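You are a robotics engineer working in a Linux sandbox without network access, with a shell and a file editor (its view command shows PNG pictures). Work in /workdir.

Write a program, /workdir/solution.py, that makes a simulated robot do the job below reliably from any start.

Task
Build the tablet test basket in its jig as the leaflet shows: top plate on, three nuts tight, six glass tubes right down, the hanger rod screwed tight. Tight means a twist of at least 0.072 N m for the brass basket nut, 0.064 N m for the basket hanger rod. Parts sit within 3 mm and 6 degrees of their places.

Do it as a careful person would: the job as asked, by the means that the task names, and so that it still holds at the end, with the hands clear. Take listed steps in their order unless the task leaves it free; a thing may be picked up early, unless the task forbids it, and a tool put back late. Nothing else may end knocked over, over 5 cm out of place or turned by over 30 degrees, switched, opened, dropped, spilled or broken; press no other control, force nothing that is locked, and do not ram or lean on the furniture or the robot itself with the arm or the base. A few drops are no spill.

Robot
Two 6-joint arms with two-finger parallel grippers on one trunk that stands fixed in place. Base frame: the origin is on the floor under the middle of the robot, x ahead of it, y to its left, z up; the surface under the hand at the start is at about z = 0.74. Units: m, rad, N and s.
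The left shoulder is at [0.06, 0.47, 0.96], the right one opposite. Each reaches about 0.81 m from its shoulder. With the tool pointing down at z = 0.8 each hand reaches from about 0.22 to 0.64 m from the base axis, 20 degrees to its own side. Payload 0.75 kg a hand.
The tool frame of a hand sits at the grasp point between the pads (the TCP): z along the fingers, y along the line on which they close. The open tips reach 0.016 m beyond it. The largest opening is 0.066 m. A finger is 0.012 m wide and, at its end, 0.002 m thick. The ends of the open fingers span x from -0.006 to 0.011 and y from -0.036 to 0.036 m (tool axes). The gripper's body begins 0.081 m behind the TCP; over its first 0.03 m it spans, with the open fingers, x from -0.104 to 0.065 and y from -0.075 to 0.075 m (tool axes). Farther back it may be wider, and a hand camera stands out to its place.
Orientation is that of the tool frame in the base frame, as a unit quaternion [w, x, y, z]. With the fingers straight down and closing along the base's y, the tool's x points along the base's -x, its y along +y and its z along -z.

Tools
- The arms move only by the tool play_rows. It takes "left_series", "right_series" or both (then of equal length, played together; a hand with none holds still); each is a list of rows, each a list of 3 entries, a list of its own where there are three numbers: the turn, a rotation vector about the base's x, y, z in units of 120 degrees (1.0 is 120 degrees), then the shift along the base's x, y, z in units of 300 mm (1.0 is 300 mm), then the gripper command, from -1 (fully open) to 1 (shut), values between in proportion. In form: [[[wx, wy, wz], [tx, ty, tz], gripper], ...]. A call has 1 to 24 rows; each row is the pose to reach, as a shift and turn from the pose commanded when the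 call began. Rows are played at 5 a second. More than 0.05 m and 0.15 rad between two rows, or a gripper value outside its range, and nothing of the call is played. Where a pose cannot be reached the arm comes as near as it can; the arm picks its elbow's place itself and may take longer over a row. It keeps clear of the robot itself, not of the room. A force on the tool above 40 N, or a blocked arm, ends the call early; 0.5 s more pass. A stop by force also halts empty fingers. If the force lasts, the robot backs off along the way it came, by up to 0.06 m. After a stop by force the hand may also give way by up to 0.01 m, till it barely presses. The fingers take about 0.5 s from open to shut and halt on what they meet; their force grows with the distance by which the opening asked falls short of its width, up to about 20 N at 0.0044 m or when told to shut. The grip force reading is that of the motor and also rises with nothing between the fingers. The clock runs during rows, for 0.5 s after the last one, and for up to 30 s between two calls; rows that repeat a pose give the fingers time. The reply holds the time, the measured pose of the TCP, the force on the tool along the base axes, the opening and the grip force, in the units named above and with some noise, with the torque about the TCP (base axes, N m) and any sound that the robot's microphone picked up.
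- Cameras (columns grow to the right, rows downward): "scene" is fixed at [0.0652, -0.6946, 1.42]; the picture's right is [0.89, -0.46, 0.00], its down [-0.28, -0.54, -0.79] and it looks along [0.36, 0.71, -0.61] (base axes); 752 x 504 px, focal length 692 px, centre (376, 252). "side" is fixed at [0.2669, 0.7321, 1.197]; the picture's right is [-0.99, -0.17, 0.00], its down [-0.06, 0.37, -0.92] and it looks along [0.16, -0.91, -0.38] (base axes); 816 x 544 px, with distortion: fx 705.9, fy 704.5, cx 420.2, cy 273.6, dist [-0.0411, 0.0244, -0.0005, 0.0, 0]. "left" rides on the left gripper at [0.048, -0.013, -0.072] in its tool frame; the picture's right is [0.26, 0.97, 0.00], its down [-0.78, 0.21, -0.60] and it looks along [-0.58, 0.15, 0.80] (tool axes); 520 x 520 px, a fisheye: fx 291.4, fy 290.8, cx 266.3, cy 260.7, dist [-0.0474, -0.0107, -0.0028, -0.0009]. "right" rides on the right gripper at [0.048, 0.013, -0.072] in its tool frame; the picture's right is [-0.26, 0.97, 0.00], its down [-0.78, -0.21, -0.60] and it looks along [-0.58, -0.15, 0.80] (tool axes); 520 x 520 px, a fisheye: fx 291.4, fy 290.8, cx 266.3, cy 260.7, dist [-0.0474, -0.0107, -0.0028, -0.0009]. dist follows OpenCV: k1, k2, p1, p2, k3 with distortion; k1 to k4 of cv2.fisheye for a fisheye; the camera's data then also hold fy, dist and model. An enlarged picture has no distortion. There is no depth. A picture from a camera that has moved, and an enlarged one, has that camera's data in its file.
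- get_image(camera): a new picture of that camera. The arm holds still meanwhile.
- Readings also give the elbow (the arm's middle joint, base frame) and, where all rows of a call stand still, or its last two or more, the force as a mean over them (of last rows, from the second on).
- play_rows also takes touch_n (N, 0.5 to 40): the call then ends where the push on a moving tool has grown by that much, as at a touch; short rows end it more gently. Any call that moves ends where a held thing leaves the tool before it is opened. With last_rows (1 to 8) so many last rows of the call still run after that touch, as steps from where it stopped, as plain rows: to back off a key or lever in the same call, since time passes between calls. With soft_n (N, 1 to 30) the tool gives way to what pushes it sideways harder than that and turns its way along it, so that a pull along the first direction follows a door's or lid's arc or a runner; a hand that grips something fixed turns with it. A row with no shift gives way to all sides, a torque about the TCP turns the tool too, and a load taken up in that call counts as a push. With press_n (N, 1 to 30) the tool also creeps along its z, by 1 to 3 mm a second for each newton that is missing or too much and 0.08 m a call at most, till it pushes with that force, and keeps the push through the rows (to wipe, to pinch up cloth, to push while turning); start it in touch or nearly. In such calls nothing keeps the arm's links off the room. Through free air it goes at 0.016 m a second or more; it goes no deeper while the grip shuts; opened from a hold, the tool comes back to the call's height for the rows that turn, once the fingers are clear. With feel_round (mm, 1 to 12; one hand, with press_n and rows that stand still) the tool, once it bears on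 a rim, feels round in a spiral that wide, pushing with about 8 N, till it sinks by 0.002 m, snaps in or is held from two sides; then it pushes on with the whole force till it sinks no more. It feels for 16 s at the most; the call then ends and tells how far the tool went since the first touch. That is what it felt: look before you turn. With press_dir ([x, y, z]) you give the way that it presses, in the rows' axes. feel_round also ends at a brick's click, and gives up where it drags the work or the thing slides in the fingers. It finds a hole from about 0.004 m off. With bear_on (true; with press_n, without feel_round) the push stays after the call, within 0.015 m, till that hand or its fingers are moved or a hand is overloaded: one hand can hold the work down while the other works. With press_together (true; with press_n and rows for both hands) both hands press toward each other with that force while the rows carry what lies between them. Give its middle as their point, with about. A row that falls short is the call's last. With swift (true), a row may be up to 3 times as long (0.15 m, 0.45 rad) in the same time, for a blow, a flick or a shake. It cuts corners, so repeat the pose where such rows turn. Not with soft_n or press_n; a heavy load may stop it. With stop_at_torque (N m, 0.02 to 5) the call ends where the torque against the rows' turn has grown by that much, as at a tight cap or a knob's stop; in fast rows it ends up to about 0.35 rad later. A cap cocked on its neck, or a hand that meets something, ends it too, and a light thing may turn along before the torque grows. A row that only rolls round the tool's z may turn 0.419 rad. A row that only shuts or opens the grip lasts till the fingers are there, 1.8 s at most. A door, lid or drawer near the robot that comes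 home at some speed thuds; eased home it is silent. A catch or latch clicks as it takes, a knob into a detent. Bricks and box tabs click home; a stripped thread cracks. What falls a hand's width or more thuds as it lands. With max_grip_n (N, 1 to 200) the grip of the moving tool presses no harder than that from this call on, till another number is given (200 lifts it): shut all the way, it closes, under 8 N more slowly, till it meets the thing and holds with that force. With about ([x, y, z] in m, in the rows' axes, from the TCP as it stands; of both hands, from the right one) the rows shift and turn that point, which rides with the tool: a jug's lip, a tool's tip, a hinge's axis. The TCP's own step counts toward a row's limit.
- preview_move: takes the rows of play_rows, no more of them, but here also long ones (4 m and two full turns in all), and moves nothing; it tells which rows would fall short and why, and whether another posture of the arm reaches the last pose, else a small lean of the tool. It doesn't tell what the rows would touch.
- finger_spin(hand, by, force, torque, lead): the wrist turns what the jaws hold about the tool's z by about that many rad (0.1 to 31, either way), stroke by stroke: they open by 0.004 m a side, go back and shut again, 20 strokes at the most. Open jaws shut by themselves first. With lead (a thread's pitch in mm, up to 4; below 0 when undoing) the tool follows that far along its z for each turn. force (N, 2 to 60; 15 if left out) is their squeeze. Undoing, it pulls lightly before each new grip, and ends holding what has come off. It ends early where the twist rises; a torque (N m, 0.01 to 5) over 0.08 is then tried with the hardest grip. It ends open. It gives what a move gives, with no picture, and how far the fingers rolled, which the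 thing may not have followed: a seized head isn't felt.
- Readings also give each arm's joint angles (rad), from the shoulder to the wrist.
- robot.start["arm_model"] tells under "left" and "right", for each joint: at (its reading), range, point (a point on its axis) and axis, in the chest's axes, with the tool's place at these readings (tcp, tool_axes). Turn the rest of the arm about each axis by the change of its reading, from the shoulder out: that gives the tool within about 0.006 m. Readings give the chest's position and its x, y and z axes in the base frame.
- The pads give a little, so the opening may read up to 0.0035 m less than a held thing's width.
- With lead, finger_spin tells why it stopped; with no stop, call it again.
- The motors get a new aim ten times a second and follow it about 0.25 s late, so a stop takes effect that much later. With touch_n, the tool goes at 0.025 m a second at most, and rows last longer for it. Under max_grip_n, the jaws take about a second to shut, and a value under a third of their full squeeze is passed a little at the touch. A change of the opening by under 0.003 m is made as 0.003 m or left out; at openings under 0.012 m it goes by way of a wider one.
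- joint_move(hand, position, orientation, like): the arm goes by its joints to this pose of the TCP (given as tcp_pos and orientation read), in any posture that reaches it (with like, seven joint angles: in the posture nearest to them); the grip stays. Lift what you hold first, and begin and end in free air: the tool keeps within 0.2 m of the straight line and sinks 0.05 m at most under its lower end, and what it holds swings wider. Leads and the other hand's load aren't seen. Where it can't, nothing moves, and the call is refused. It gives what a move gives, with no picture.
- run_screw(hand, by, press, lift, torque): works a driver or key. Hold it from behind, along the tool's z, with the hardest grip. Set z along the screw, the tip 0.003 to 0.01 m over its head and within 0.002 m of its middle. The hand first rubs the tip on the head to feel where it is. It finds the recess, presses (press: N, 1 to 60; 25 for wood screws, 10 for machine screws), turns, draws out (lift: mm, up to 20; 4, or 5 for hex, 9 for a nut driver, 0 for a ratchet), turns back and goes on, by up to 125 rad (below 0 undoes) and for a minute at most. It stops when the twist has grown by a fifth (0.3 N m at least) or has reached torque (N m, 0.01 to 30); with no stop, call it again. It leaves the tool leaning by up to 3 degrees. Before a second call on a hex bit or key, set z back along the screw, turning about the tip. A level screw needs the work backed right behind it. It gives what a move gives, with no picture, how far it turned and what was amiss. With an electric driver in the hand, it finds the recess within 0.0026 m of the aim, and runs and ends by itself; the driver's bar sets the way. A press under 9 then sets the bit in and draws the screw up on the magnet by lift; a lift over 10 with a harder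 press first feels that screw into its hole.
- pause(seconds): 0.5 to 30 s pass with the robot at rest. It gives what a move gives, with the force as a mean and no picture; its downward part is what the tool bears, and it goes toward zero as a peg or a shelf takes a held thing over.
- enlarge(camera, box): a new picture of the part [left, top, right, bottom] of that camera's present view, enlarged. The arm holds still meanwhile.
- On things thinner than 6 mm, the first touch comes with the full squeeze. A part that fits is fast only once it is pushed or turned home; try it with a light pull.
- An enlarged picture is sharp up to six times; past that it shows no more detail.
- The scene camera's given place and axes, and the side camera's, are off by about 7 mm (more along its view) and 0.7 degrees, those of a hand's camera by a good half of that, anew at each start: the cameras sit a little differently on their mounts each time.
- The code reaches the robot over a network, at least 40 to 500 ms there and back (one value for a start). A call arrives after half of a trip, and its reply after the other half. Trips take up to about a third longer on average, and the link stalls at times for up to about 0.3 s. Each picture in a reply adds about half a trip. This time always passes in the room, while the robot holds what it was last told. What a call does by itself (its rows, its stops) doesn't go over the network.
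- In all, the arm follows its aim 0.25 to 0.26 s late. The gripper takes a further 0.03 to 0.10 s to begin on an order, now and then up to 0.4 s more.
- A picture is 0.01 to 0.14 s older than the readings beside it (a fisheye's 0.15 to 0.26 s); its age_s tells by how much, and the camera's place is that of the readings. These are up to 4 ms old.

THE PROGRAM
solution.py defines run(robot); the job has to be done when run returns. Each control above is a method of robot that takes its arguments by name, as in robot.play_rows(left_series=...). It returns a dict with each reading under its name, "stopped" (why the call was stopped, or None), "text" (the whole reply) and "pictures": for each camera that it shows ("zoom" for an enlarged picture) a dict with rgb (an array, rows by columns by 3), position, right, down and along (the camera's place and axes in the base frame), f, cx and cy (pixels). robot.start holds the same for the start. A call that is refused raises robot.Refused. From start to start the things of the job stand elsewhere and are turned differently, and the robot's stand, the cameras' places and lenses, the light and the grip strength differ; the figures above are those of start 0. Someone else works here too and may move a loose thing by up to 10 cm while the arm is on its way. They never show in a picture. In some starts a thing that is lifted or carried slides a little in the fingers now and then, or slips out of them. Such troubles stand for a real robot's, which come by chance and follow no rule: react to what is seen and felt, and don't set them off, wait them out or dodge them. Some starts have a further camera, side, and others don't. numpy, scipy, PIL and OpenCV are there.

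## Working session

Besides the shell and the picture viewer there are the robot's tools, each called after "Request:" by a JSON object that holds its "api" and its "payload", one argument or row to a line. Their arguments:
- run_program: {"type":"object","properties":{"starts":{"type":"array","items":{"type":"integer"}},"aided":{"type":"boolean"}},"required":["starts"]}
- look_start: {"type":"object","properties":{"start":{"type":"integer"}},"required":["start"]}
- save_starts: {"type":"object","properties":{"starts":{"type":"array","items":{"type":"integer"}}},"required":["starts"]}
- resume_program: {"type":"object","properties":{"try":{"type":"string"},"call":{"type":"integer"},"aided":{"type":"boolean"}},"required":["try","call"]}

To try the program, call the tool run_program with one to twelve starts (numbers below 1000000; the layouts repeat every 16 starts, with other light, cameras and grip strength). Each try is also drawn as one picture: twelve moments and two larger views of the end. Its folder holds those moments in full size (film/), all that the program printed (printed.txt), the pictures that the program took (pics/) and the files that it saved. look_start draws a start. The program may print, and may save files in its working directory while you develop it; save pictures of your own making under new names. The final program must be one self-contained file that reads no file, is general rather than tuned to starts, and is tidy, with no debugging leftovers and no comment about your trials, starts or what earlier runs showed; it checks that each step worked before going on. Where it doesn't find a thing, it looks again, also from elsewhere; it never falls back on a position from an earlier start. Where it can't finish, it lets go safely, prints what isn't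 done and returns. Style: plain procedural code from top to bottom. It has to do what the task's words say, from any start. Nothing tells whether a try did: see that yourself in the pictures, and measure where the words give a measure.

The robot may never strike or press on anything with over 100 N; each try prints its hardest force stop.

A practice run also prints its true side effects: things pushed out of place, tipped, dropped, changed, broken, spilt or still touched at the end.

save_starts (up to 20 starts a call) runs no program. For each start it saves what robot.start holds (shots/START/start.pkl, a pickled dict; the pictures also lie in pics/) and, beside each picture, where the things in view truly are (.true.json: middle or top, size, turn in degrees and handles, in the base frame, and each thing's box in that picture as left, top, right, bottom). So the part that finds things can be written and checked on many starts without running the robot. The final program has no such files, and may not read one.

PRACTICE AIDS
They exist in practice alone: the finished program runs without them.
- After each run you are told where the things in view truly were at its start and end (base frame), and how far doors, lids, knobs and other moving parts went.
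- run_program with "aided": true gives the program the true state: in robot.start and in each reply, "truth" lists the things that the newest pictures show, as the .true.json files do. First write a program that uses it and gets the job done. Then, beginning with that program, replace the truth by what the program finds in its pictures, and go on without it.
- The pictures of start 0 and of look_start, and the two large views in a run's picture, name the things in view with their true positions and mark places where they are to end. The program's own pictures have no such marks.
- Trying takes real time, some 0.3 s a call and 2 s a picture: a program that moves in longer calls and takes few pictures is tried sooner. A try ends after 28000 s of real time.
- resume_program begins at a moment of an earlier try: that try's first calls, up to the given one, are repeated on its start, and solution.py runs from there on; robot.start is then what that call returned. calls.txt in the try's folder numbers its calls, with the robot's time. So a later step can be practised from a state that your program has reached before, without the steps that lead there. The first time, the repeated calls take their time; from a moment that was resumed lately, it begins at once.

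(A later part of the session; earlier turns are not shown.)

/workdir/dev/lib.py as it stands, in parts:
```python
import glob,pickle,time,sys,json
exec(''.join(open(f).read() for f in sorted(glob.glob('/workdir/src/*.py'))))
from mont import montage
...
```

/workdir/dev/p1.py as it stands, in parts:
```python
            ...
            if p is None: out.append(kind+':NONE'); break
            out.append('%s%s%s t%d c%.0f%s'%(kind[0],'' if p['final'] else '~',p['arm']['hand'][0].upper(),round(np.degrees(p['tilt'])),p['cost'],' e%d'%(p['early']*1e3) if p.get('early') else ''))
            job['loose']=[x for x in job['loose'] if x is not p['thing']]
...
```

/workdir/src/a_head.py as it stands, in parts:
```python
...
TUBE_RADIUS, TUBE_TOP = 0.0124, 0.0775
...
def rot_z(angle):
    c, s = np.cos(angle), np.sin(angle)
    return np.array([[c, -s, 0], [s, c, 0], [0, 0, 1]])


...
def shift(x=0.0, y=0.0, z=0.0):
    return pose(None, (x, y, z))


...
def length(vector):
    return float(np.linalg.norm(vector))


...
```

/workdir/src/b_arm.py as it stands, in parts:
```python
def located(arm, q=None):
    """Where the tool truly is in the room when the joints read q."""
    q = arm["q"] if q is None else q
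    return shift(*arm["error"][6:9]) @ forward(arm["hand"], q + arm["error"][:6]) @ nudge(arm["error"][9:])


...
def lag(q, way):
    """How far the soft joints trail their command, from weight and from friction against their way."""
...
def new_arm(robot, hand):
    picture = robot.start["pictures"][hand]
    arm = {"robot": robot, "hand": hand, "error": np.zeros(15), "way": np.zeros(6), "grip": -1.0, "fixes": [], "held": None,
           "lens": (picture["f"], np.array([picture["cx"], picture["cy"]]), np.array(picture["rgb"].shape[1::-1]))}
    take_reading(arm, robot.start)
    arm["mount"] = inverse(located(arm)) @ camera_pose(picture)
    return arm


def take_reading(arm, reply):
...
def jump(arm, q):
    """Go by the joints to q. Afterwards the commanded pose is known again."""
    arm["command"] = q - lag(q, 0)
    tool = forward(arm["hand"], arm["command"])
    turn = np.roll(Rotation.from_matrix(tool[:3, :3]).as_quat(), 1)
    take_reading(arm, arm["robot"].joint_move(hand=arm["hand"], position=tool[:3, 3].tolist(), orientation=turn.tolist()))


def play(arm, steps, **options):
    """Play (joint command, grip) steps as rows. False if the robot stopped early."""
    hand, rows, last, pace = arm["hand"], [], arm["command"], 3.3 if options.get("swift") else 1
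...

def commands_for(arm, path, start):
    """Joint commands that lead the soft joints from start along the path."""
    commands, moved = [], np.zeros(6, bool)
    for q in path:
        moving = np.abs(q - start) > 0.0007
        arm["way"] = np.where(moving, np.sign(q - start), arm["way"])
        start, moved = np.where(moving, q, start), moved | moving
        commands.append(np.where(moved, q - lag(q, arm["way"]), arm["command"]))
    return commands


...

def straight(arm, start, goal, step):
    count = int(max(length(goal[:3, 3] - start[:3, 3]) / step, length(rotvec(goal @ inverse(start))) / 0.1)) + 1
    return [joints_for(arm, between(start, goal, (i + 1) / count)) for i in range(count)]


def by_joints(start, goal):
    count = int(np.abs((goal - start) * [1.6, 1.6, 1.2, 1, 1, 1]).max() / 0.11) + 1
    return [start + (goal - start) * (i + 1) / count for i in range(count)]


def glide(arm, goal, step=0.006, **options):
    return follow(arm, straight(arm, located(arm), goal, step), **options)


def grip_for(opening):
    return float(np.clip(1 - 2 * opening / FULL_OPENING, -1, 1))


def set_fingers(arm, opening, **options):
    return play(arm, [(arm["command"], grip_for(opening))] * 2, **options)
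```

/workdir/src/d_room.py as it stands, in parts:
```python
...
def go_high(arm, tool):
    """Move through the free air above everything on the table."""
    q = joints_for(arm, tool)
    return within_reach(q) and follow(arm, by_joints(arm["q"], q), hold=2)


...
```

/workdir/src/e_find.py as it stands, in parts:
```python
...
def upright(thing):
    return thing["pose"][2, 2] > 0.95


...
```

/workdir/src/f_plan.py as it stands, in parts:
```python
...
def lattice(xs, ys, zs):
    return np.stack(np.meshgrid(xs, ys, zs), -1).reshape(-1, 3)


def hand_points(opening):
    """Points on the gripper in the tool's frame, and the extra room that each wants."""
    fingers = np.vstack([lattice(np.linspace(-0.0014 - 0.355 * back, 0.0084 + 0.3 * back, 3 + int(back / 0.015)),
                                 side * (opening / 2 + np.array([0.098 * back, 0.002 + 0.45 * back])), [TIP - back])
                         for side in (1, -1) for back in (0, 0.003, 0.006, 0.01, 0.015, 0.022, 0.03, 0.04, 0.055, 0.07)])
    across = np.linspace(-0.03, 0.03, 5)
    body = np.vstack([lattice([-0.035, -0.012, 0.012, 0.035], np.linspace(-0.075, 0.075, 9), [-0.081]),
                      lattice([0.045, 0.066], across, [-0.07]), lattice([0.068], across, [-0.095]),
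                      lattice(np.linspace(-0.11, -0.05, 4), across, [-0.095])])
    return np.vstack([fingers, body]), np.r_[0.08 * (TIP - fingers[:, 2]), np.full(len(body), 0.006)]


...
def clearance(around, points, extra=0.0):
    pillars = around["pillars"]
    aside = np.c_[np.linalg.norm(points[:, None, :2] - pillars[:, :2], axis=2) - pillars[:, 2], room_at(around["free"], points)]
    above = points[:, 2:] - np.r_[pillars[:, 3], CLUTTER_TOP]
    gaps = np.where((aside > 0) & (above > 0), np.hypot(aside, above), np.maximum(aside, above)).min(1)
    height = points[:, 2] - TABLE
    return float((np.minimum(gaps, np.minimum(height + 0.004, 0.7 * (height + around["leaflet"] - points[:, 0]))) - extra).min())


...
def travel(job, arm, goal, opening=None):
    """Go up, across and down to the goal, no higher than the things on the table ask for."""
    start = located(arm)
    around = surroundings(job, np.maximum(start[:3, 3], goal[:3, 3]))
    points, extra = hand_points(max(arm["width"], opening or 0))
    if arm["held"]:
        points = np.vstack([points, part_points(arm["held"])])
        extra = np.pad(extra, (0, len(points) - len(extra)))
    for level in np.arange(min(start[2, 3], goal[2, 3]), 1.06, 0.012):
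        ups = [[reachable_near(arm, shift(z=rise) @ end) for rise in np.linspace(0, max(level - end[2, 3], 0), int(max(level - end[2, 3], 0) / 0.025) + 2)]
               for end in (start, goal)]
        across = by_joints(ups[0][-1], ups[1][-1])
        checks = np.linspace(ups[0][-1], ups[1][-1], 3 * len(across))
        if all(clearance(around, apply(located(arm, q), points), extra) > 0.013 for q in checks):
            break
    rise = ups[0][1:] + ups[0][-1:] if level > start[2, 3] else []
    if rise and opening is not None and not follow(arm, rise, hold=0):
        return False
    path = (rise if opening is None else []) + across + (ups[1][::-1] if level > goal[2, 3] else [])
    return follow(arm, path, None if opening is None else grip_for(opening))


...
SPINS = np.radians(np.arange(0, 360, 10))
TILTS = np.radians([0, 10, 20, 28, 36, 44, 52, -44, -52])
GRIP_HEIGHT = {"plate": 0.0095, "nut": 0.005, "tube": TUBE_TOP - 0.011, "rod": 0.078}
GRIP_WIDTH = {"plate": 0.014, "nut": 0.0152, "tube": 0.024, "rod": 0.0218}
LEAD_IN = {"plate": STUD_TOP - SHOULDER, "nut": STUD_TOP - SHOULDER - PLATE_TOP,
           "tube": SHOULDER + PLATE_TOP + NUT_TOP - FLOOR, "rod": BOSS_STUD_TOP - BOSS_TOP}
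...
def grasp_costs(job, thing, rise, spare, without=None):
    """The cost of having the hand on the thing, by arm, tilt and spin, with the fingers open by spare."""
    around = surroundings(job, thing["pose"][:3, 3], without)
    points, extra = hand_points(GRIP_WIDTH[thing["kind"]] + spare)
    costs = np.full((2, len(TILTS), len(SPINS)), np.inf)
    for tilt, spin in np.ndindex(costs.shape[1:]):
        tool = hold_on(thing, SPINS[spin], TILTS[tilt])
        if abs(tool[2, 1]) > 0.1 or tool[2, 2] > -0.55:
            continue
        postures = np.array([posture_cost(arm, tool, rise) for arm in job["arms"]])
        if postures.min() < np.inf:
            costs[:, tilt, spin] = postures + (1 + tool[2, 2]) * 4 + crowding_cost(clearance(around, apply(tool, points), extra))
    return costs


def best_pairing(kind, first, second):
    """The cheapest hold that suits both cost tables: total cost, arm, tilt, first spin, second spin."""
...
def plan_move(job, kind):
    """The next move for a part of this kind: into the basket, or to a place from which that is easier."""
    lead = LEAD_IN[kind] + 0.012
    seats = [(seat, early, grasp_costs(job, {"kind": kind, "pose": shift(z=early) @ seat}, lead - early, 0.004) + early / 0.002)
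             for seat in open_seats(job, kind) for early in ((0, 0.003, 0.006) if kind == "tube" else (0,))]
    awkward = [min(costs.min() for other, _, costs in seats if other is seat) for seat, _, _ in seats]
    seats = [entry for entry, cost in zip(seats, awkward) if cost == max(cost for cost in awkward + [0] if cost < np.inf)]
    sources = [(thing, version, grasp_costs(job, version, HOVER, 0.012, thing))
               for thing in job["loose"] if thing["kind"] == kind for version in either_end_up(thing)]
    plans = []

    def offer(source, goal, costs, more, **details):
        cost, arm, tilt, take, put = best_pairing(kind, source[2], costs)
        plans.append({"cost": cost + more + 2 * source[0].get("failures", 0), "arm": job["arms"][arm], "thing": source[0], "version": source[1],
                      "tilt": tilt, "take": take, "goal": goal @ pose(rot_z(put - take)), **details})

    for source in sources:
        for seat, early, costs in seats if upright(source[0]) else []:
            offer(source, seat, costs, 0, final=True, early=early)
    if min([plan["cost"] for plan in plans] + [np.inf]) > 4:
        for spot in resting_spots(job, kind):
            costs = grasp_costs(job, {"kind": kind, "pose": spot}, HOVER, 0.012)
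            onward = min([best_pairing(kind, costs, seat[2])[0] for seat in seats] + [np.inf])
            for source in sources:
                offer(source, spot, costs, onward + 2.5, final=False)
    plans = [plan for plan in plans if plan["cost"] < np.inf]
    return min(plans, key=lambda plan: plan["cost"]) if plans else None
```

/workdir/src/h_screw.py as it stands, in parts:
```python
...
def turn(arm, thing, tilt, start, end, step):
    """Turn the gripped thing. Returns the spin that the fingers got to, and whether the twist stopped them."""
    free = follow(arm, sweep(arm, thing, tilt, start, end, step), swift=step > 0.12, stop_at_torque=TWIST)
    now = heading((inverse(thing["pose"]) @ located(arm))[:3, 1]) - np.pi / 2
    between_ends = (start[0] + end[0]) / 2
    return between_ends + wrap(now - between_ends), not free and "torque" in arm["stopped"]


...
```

```bash
cd /workdir; cp -r src /tmp/src_019; python3 - <<'EOF'
def sub(p,*pairs):
    p='/workdir/src/'+p; s=open(p).read()
    for a,b in pairs:
        assert s.count(a)==1,(p,a,s.count(a)); s=s.replace(a,b)
    open(p,'w').write(s)
s=open('/workdir/src/b_arm.py').read()
a=s.index('def commands_for'); b=s.index('def straight')
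s=s[:a]+'''def commands_for(arm, path):
    """Joint commands that pull the soft joints along the path, wait for them, and then just bear their weight."""
    commands, way, last = [], np.zeros(6), arm["q"]
    for q in path + path[-1:]:
        moving = np.abs(q - last) > 0.001
        way, last = np.where(moving, np.sign(q - last), way), np.where(moving, q, last)
        commands.append(q - lag(q, way))
    return commands + [path[-1] - lag(path[-1], 0)]


def follow(arm, path, grip=None):
    """Go along a path of joint angles. What a free arm misses its end by is made up for in the next moves."""
    if not play(arm, [(command, arm["grip"] if grip is None else grip) for command in commands_for(arm, path)]):
        return False
    if abs(arm["force"][2]) < 3 and length((located(arm) - located(arm, path[-1]))[:3, 3]) < 0.006:
        arm["command"] = arm["command"] + 0.2 * (arm["q"] - path[-1])
    return True


'''+s[b:]
open('/workdir/src/b_arm.py','w').write(s)
sub('b_arm.py',('"way": np.zeros(6), ',''),
 ('def glide(arm, goal, step=0.006, **options):\n    return follow(arm, straight(arm, located(arm), goal, step), **options)','def glide(arm, goal, step=0.006):\n    return follow(arm, straight(arm, located(arm), goal, step))'),
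 ('def set_fingers(arm, opening, **options):\n    return play(arm, [(arm["command"], grip_for(opening))] * 2, **options)','def set_fingers(arm, opening):\n    return play(arm, [(arm["command"], grip_for(opening))] * 2)'),
 ('''    take_reading(arm, arm["robot"].joint_move(hand=arm["hand"], position=tool[:3, 3].tolist(), orientation=turn.tolist()))
''','''    try:
        take_reading(arm, arm["robot"].joint_move(hand=arm["hand"], position=tool[:3, 3].tolist(), orientation=turn.tolist()))
    except arm["robot"].Refused:
        arm["command"] = arm["q"]
'''))
sub('d_room.py',('by_joints(arm["q"], q), hold=2)','by_joints(arm["q"], q) + [q])'))
sub('f_plan.py',('follow(arm, rise, hold=0)','follow(arm, rise)'),
 ('''across, [-0.095])])
''','''across, [-0.095]),
                      lattice([-0.035, 0.035], [-0.035, 0.035], [-0.13, -0.18, -0.23])])
'''),
 ('''    return float((np.minimum(gaps, np.minimum(height + 0.004, 0.7 * (height + around["leaflet"] - points[:, 0]))) - extra).min())
''','''    leaflet = 0.7 * (height + around["leaflet"] - points[:, 0])
    trunk = np.maximum(points[:, 0] - 0.17, points[:, 2] - 0.91)
    return float((np.min([gaps, height + 0.004, leaflet, trunk], 0) - extra).min())
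'''),
 ('TILTS = np.radians([0, 10, 20, 28, 36, 44, 52, -44, -52])','TILTS = np.radians([0, 10, 20, 28, 36, 44, 52, 62, 72, -44, -52])'),
 ('"tube": TUBE_TOP - 0.011','"tube": TUBE_TOP - 0.010'),
 ('"tube": 0.024, "rod"','"tube": 0.0248, "rod"'),
 ('tool[2, 2] > -0.55','tool[2, 2] > -0.25'),
 ('''    lead = LEAD_IN[kind] + 0.012
    seats = [(seat, early, grasp_costs(job, {"kind": kind, "pose": shift(z=early) @ seat}, lead - early, 0.004) + early / 0.002)
             for seat in open_seats(job, kind) for early in ((0, 0.003, 0.006) if kind == "tube" else (0,))]
    awkward = [min(costs.min() for other, _, costs in seats if other is seat) for seat, _, _ in seats]
    seats = [entry for entry, cost in zip(seats, awkward) if cost == max(cost for cost in awkward + [0] if cost < np.inf)]
''','''    seats = [(seat, grasp_costs(job, {"kind": kind, "pose": shift(z=0.002) @ seat}, LEAD_IN[kind] + 0.01, 0.004))
             for seat in open_seats(job, kind)]
    seats = [entry for entry in seats if entry[1].min() < np.inf]
    if not seats:
        return None
    seat, seat_costs = max(seats, key=lambda entry: entry[1].min())
'''),
 ('''        for seat, early, costs in seats if upright(source[0]) else []:
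            offer(source, seat, costs, 0, final=True, early=early)
''','''        if upright(source[0]) or kind != "tube":
            offer(source, seat, seat_costs, 0, final=True)
'''),
 ('''            onward = min([best_pairing(kind, costs, seat[2])[0] for seat in seats] + [np.inf])
''','''            onward = best_pairing(kind, costs, seat_costs)[0]
'''),
 ('''    """The next move for a part of this kind: into the basket, or to a place from which that is easier."""''',
  '''    """The next move toward the most awkward open seat: into it, or to a place from which that is easier."""'''),
 ('def offer(source, goal, costs, more, **details):','def offer(source, goal, costs, more, final):'),
 ('rot_z(put - take)), **details})','rot_z(put - take)), "final": final})'),
 ('offer(source, seat, seat_costs, 0, final=True)','offer(source, seat, seat_costs, 0, True)'),
 ('onward + 2.5, final=False)','onward + 2.5, False)'))
EOF
cd dev; sed -i "s/,' e%d'%(p\['early'\]\*1e3) if p.get('early') else ''))/,''))/" p1.py; (python3 p1.py 0 1 2 3 4 5 6 7 > /tmp/pa.txt &  python3 p1.py 8 9 10 11 12 13 14 15 > /tmp/pb.txt; wait); cat /tmp/pa.txt /tmp/pb.txt
```

```text
0 11s pR t20 c1 | nL t28 c2 | nL t36 c5 | nut:NONE | tL t36 c4 | tR t28 c3 | tL t36 c4 | tR t28 c3 | tR t20 c2 | t~R t72 c16 | tR t20 c5 | rL t28 c1
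1 11s pL t0 c0 | nL t0 c1 | nL t0 c1 | nL t0 c1 | tL t10 c2 | tL t28 c3 | tL t20 c3 | tL t28 c3 | t~R t0 c4 | tL t10 c2 | tube:NONE | rL t0 c0
2 11s pL t0 c0 | nL t0 c1 | nL t0 c1 | nL t0 c1 | tL t10 c2 | tL t28 c3 | tL t10 c2 | tL t28 c3 | t~R t0 c4 | tL t10 c2 | t~R t72 c13 | tL t0 c3 | rL t0 c0
3 9s pL t0 c0 | nL t10 c1 | nL t0 c1 | nL t0 c1 | tL t10 c3 | tL t28 c3 | tL t10 c2 | tL t10 c3 | tL t28 c3 | t~R t20 c7 | tL t0 c4 | rL t10 c0
4 11s pL t0 c0 | nL t10 c1 | nL t0 c1 | nL t10 c3 | tL t10 c3 | tL t28 c3 | tL t20 c3 | tL t36 c4 | t~R t0 c4 | tL t10 c2 | tube:NONE | rL t10 c0
5 12s pL t0 c0 | nL t0 c1 | nL t0 c1 | nL t0 c1 | tL t10 c2 | tL t28 c3 | tL t28 c4 | tL t36 c5 | t~R t0 c4 | tL t10 c2 | t~R t0 c6 | tL t10 c3 | rL t0 c0
6 9s pL t0 c0 | nL t0 c1 | nL t0 c1 | nL t0 c4 | tL t10 c2 | tL t28 c3 | tL t10 c2 | tL t10 c3 | tL t20 c3 | t~R t36 c8 | tL t10 c3 | rL t0 c0
7 8s pR t20 c1 | nL t28 c3 | nL t20 c1 | nL t28 c3 | tR t20 c3 | tR t28 c3 | tR t10 c2 | tR t10 c3 | tR t10 c2 | tR t10 c3 | rR t28 c1
8 12s pL t0 c0 | nL t0 c1 | nL t0 c1 | nL t10 c2 | tL t10 c2 | tL t28 c3 | tL t10 c2 | tL t36 c4 | t~R t0 c4 | tL t10 c2 | t~R t0 c6 | tL t0 c3 | rL t0 c0
9 13s pL t20 c1 | nL t20 c2 | nL t20 c2 | nL t28 c2 | tR t36 c4 | t~R t0 c6 | tL t28 c3 | tR t28 c3 | t~R t0 c5 | tL t28 c3 | t~R t0 c5 | tL t10 c2 | tube:NONE | rL t20 c1
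10 13s pL t0 c0 | nL t0 c1 | nL t0 c1 | nL t0 c1 | tL t10 c2 | tL t28 c3 | tL t36 c4 | t~R t0 c6 | tL t10 c3 | t~R t0 c4 | tL t10 c2 | tube:NONE | rL t0 c0
11 11s pL t0 c0 | nL t0 c1 | nL t0 c1 | nL t0 c1 | tL t10 c2 | tL t28 c3 | tL t10 c2 | tL t28 c3 | t~R t0 c4 | tL t10 c2 | t~R t0 c6 | tL t10 c3 | rL t0 c0
12 10s pL t10 c0 | nL t10 c1 | nL t20 c1 | nL t20 c2 | tR t28 c3 | tL t28 c3 | tR t20 c3 | tR t20 c6 | tR t20 c4 | t~R t0 c6 | tL t10 c3 | rL t10 c0
13 8s pR t20 c1 | nL t28 c2 | nL t20 c1 | nL t28 c3 | tL t36 c4 | tR t28 c3 | tL t20 c3 | tR t28 c3 | tR t20 c3 | tR t20 c5 | rL t28 c1
14 13s pL t10 c0 | nL t20 c1 | nL t10 c1 | nL t0 c1 | tL t28 c4 | t~R t0 c6 | tL t20 c4 | tL t36 c5 | tL t36 c5 | t~R t28 c5 | tL t10 c2 | tube:NONE | rL t10 c0
15 13s pL t0 c0 | nL t10 c1 | nL t0 c1 | nL t0 c1 | tL t10 c3 | tL t28 c3 | t~R t0 c5 | tL t10 c2 | tL t44 c6 | t~R t0 c4 | tL t10 c2 | t~R t0 c6 | tL t10 c3 | rL t10 c0
```

```bash
cd /workdir; wc -l src/* dev/*.py; cat src/a_head.py src/b_arm.py
```

```text
   141 src/a_head.py
   122 src/b_arm.py
   292 src/c_see.py
   154 src/d_room.py
   176 src/e_find.py
   236 src/f_plan.py
   219 src/g_hand.py
    85 src/h_screw.py
    60 src/i_run.py
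    13 dev/an1.py
    24 dev/an2.py
     7 dev/an3.py
     8 dev/an4.py
    21 dev/an5.py
    18 dev/an6.py
    18 dev/ar.py
     6 dev/ar2.py
     5 dev/ar3.py
     5 dev/build.py
     9 dev/common.py
    41 dev/e1.py
    38 dev/e2.py
    62 dev/ex1.py
    59 dev/ex2.py
    63 dev/ex3.py
    37 dev/f1.py
    18 dev/f2.py
    30 dev/f3.py
    28 dev/fr.py
     2 dev/full.py
    13 dev/g1.py
    38 dev/g2.py
    42 dev/g3.py
    19 dev/h1.py
    22 dev/k0.py
    21 dev/kin.py
    26 dev/l1.py
    19 dev/l2.py
    10 dev/l3.py
    40 dev/l4.py
    15 dev/l5.py
    12 dev/l6.py
    17 dev/l7.py
    10 dev/l8.py
    29 dev/lib.py
    52 dev/m1.py
    13 dev/mont.py
    20 dev/n1.py
    18 dev/n2.py
    23 dev/n3.py
    12 dev/n4.py
    17 dev/n5.py
    20 dev/o1.py
     5 dev/o2.py
    14 dev/o3.py
    18 dev/o4.py
    15 dev/o5.py
    14 dev/o6.py
     9 dev/o7.py
    15 dev/ov.py
    29 dev/p1.py
    32 dev/r1.py
    33 dev/r2.py
    16 dev/r3.py
    23 dev/sm.py
    71 dev/t.py
    19 dev/t1.py
    38 dev/tr.py
    41 dev/v0.py
    68 dev/v1.py
    86 dev/wrap.py
    38 dev/x0.py
    28 dev/x1.py
  3117 total
"""Build the tablet test basket in its jig: top plate, three nuts, six tubes, hanger rod.

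Poses are 4 x 4 matrices in metres. The "room" frame is level, with the table at TABLE.
Both arms are calibrated against the jig with their own cameras, and every part is found
again right before it is taken and measured in the fingers before it is set down.
"""
import cv2
import numpy as np
from scipy.optimize import least_squares
from scipy.spatial.transform import Rotation

cv2.setNumThreads(1)

# ---------------------------------------------------------------- the robot

HANDS = ("left", "right")
SIDE = {"left": 1.0, "right": -1.0}
UPPER_ARM = np.array([0.05955, 0.0, 0.3])
FOREARM = 0.3
HAND_LENGTH = 0.19974
JOINT_LOW = np.array([-3.0, -1.75, 0.5, -2.9, 0.25, -2.95])
JOINT_HIGH = np.array([3.0, 1.17, 3.0, 2.9, 2.15, 2.95])
TIP = 0.016
FULL_OPENING = 0.066
UP = np.array([0.0, 0.0, 1.0])

# ---------------------------------------------------------------- the parts
# Each part has its origin in the middle of its foot and z along its axis; the jig's origin is in its top face.

TABLE = 0.74
JIG_HALF, JIG_TOP = 0.062, 0.016
FLOOR, SHOULDER, STUD_TOP = 0.0032, 0.062, 0.0745
POSTS = [0.041 * np.array([np.cos(a), np.sin(a)]) for a in np.radians([0, 120, 240])]
SOCKETS = [0.0285 * np.array([np.cos(a), np.sin(a)]) for a in np.radians([30, 90, 150, 210, 270, 330])]
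PLATE_TOP, BOSS_TOP, BOSS_STUD_TOP = 0.0065, 0.0183, 0.024
NUT_TOP = 0.013
TUBE_RADIUS, TUBE_TOP = 0.0124, 0.0775
KNOB_FOOT, ROD_TOP = 0.074, 0.090


# ---------------------------------------------------------------- geometry

def rot(vector):
    return cv2.Rodrigues(np.asarray(vector, float))[0]


def rot_y(angle):
    c, s = np.cos(angle), np.sin(angle)
    return np.array([[c, 0, s], [0, 1, 0], [-s, 0, c]])


def rot_z(angle):
    c, s = np.cos(angle), np.sin(angle)
    return np.array([[c, -s, 0], [s, c, 0], [0, 0, 1]])


def rotvec(matrix):
    return Rotation.from_matrix(matrix[:3, :3]).as_rotvec()


def pose(turn=None, place=(0, 0, 0)):
    result = np.eye(4)
    result[:3, 3] = place
    if turn is not None:
        result[:3, :3] = turn
    return result


def shift(x=0.0, y=0.0, z=0.0):
    return pose(None, (x, y, z))


def nudge(six):
    return pose(rot(six[:3]), six[3:6])


def inverse(frame):
    return pose(frame[:3, :3].T, -frame[:3, :3].T @ frame[:3, 3])


def apply(frame, points):
    return np.asarray(points) @ frame[:3, :3].T + frame[:3, 3]


def length(vector):
    return float(np.linalg.norm(vector))


def unit(vector):
    return vector / (np.linalg.norm(vector, axis=-1, keepdims=True) + 1e-12)


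def heading(vector):
    return float(np.arctan2(vector[1], vector[0]))


def wrap(angle, period=2 * np.pi):
    return (angle + period / 2) % period - period / 2


def swing(a, b):
    """The smallest rotation that takes direction a to direction b."""
    axis = np.cross(unit(a), unit(b))
    return rot(unit(axis) * np.arctan2(length(axis), unit(a) @ unit(b)))


def aim(yaw, tilt=0.0):
    """Fingers down, then leaning by tilt so that they point toward yaw, away from the camera."""
    return rot_z(yaw) @ rot_y(-tilt) @ np.diag([-1.0, 1.0, -1.0])


def between(a, b, share):
    turn = rot(rotvec(b[:3, :3] @ a[:3, :3].T) * share)
    return pose(turn @ a[:3, :3], a[:3, 3] + (b[:3, 3] - a[:3, 3]) * share)


# ---------------------------------------------------------------- kinematics

def shoulder(hand):
    return np.array([0.06, 0.47 * SIDE[hand], 0.96])


def forward(hand, q):
    turn = rot_z(q[0]) @ rot_y(q[1])
    elbow = shoulder(hand) + turn @ UPPER_ARM
    turn = turn @ rot_y(q[2])
    wrist = elbow + FOREARM * turn[:, 2]
    turn = turn @ rot_z(q[3]) @ rot_y(q[4]) @ rot_z(q[5])
    return pose(turn, wrist + HAND_LENGTH * turn[:, 2])


def backward(hand, tool):
    """Joint angles with the elbow up; a pose beyond reach gives the straight arm."""
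    wrist = tool[:3, 3] - HAND_LENGTH * tool[:3, 2] - shoulder(hand)
    upper, crook = length(UPPER_ARM), np.arctan2(UPPER_ARM[0], UPPER_ARM[2])
    bend = np.arccos(np.clip((wrist @ wrist - upper ** 2 - FOREARM ** 2) / (2 * upper * FOREARM), -1, 1))
    lean = np.arctan2(length(wrist[:2]), wrist[2]) - np.arctan2(FOREARM * np.sin(bend), upper + FOREARM * np.cos(bend))
    rest = (rot_z(heading(wrist)) @ rot_y(lean + bend)).T @ tool[:3, :3]
    return np.array([heading(wrist), lean - crook, bend + crook, np.arctan2(rest[1, 2], rest[0, 2]),
                     np.arccos(np.clip(rest[2, 2], -1, 1)), np.arctan2(rest[2, 1], -rest[2, 0])])



def located(arm, q=None):
    """Where the tool truly is in the room when the joints read q."""
    q = arm["q"] if q is None else q
    return shift(*arm["error"][6:9]) @ forward(arm["hand"], q + arm["error"][:6]) @ nudge(arm["error"][9:])


def joints_for(arm, tool):
    return backward(arm["hand"], shift(*-arm["error"][6:9]) @ tool @ inverse(nudge(arm["error"][9:]))) - arm["error"][:6]


def within_reach(q):
    return bool((q > JOINT_LOW).all() and (q < JOINT_HIGH).all())


def lag(q, way):
    """How far the soft joints trail their command, from weight and from friction against their way."""
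    forearm = rot_y(q[1] + q[2])
    tool = forearm @ rot_z(q[3]) @ rot_y(q[4])
    out = FOREARM * forearm[0, 2] + 0.07 * tool[0, 2]
    load = 1.6 * (rot_y(q[1]) @ UPPER_ARM)[0] + out
    pull = np.array([-tool[1, 2], tool[0, 2], 0.0])
    sag = np.array([0, 7.5 + 27 * load, 26 * out, 12 * pull @ forearm[:, 2], 16 * pull @ tool[:, 1], 0])
    drag = np.array([2.7, 3.5 + 27 * load, 9, 2.3, 2.5, 3.2])
    return (sag - way * drag) / 1000


# ---------------------------------------------------------------- moving

def new_arm(robot, hand):
    picture = robot.start["pictures"][hand]
    arm = {"robot": robot, "hand": hand, "error": np.zeros(15), "grip": -1.0, "fixes": [], "held": None,
           "lens": (picture["f"], np.array([picture["cx"], picture["cy"]]), np.array(picture["rgb"].shape[1::-1]))}
    take_reading(arm, robot.start)
    arm["mount"] = inverse(located(arm)) @ camera_pose(picture)
    return arm


def take_reading(arm, reply):
    hand = arm["hand"]
    turn = Rotation.from_quat(np.roll(reply[hand + "_orientation"], -1)).as_matrix()
    arm["q"] = backward(hand, pose(turn, reply[hand + "_tcp_pos"]))
    arm["width"] = reply[hand + "_width"]
    arm["force"] = np.array(reply[hand + "_wrist_force"])
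    arm["torque"] = np.array(reply[hand + "_torque"])


def jump(arm, q):
    """Go by the joints to q. Afterwards the commanded pose is known again."""
    arm["command"] = q - lag(q, 0)
    tool = forward(arm["hand"], arm["command"])
    turn = np.roll(Rotation.from_matrix(tool[:3, :3]).as_quat(), 1)
    try:
        take_reading(arm, arm["robot"].joint_move(hand=arm["hand"], position=tool[:3, 3].tolist(), orientation=turn.tolist()))
    except arm["robot"].Refused:
        arm["command"] = arm["q"]


def play(arm, steps, **options):
    """Play (joint command, grip) steps as rows. False if the robot stopped early."""
    hand, rows, last, pace = arm["hand"], [], arm["command"], 3.3 if options.get("swift") else 1
    for command, grip in steps:
        a, b = forward(hand, last), forward(hand, command)
        count = int(max(length(b[:3, 3] - a[:3, 3]) / 0.04, length(rotvec(b @ inverse(a))) / 0.13) / pace) + 1
        rows += [(last + (command - last) * (i + 1) / count, grip) for i in range(count)]
        last = command
    for first in range(0, len(rows), 24):
        origin, series = forward(hand, arm["command"]), []
        for command, grip in rows[first:first + 24]:
            tool = forward(hand, command)
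            series.append([(rotvec(tool @ inverse(origin)) / np.radians(120)).tolist(),
                           ((tool[:3, 3] - origin[:3, 3]) / 0.3).tolist(), float(grip)])
        reply = arm["robot"].play_rows(**{hand + "_series": series}, **options)
        take_reading(arm, reply)
        arm["command"], arm["grip"] = command, grip
        if reply["stopped"] or "out of reach" in reply["text"]:
            arm["stopped"] = reply["stopped"] or "out of reach"
            jump(arm, arm["q"])
            return False
    return True


def commands_for(arm, path):
    """Joint commands that pull the soft joints along the path, wait for them, and then just bear their weight."""
    commands, way, last = [], np.zeros(6), arm["q"]
    for q in path + path[-1:]:
        moving = np.abs(q - last) > 0.001
        way, last = np.where(moving, np.sign(q - last), way), np.where(moving, q, last)
        commands.append(q - lag(q, way))
    return commands + [path[-1] - lag(path[-1], 0)]


def follow(arm, path, grip=None):
    """Go along a path of joint angles. What a free arm misses its end by is made up for in the next moves."""
    if not play(arm, [(command, arm["grip"] if grip is None else grip) for command in commands_for(arm, path)]):
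        return False
    if abs(arm["force"][2]) < 3 and length((located(arm) - located(arm, path[-1]))[:3, 3]) < 0.006:
        arm["command"] = arm["command"] + 0.2 * (arm["q"] - path[-1])
    return True


def straight(arm, start, goal, step):
    count = int(max(length(goal[:3, 3] - start[:3, 3]) / step, length(rotvec(goal @ inverse(start))) / 0.1)) + 1
    return [joints_for(arm, between(start, goal, (i + 1) / count)) for i in range(count)]


def by_joints(start, goal):
    count = int(np.abs((goal - start) * [1.6, 1.6, 1.2, 1, 1, 1]).max() / 0.11) + 1
    return [start + (goal - start) * (i + 1) / count for i in range(count)]


def glide(arm, goal, step=0.006):
    return follow(arm, straight(arm, located(arm), goal, step))


def grip_for(opening):
    return float(np.clip(1 - 2 * opening / FULL_OPENING, -1, 1))


def set_fingers(arm, opening):
    return play(arm, [(arm["command"], grip_for(opening))] * 2)
```

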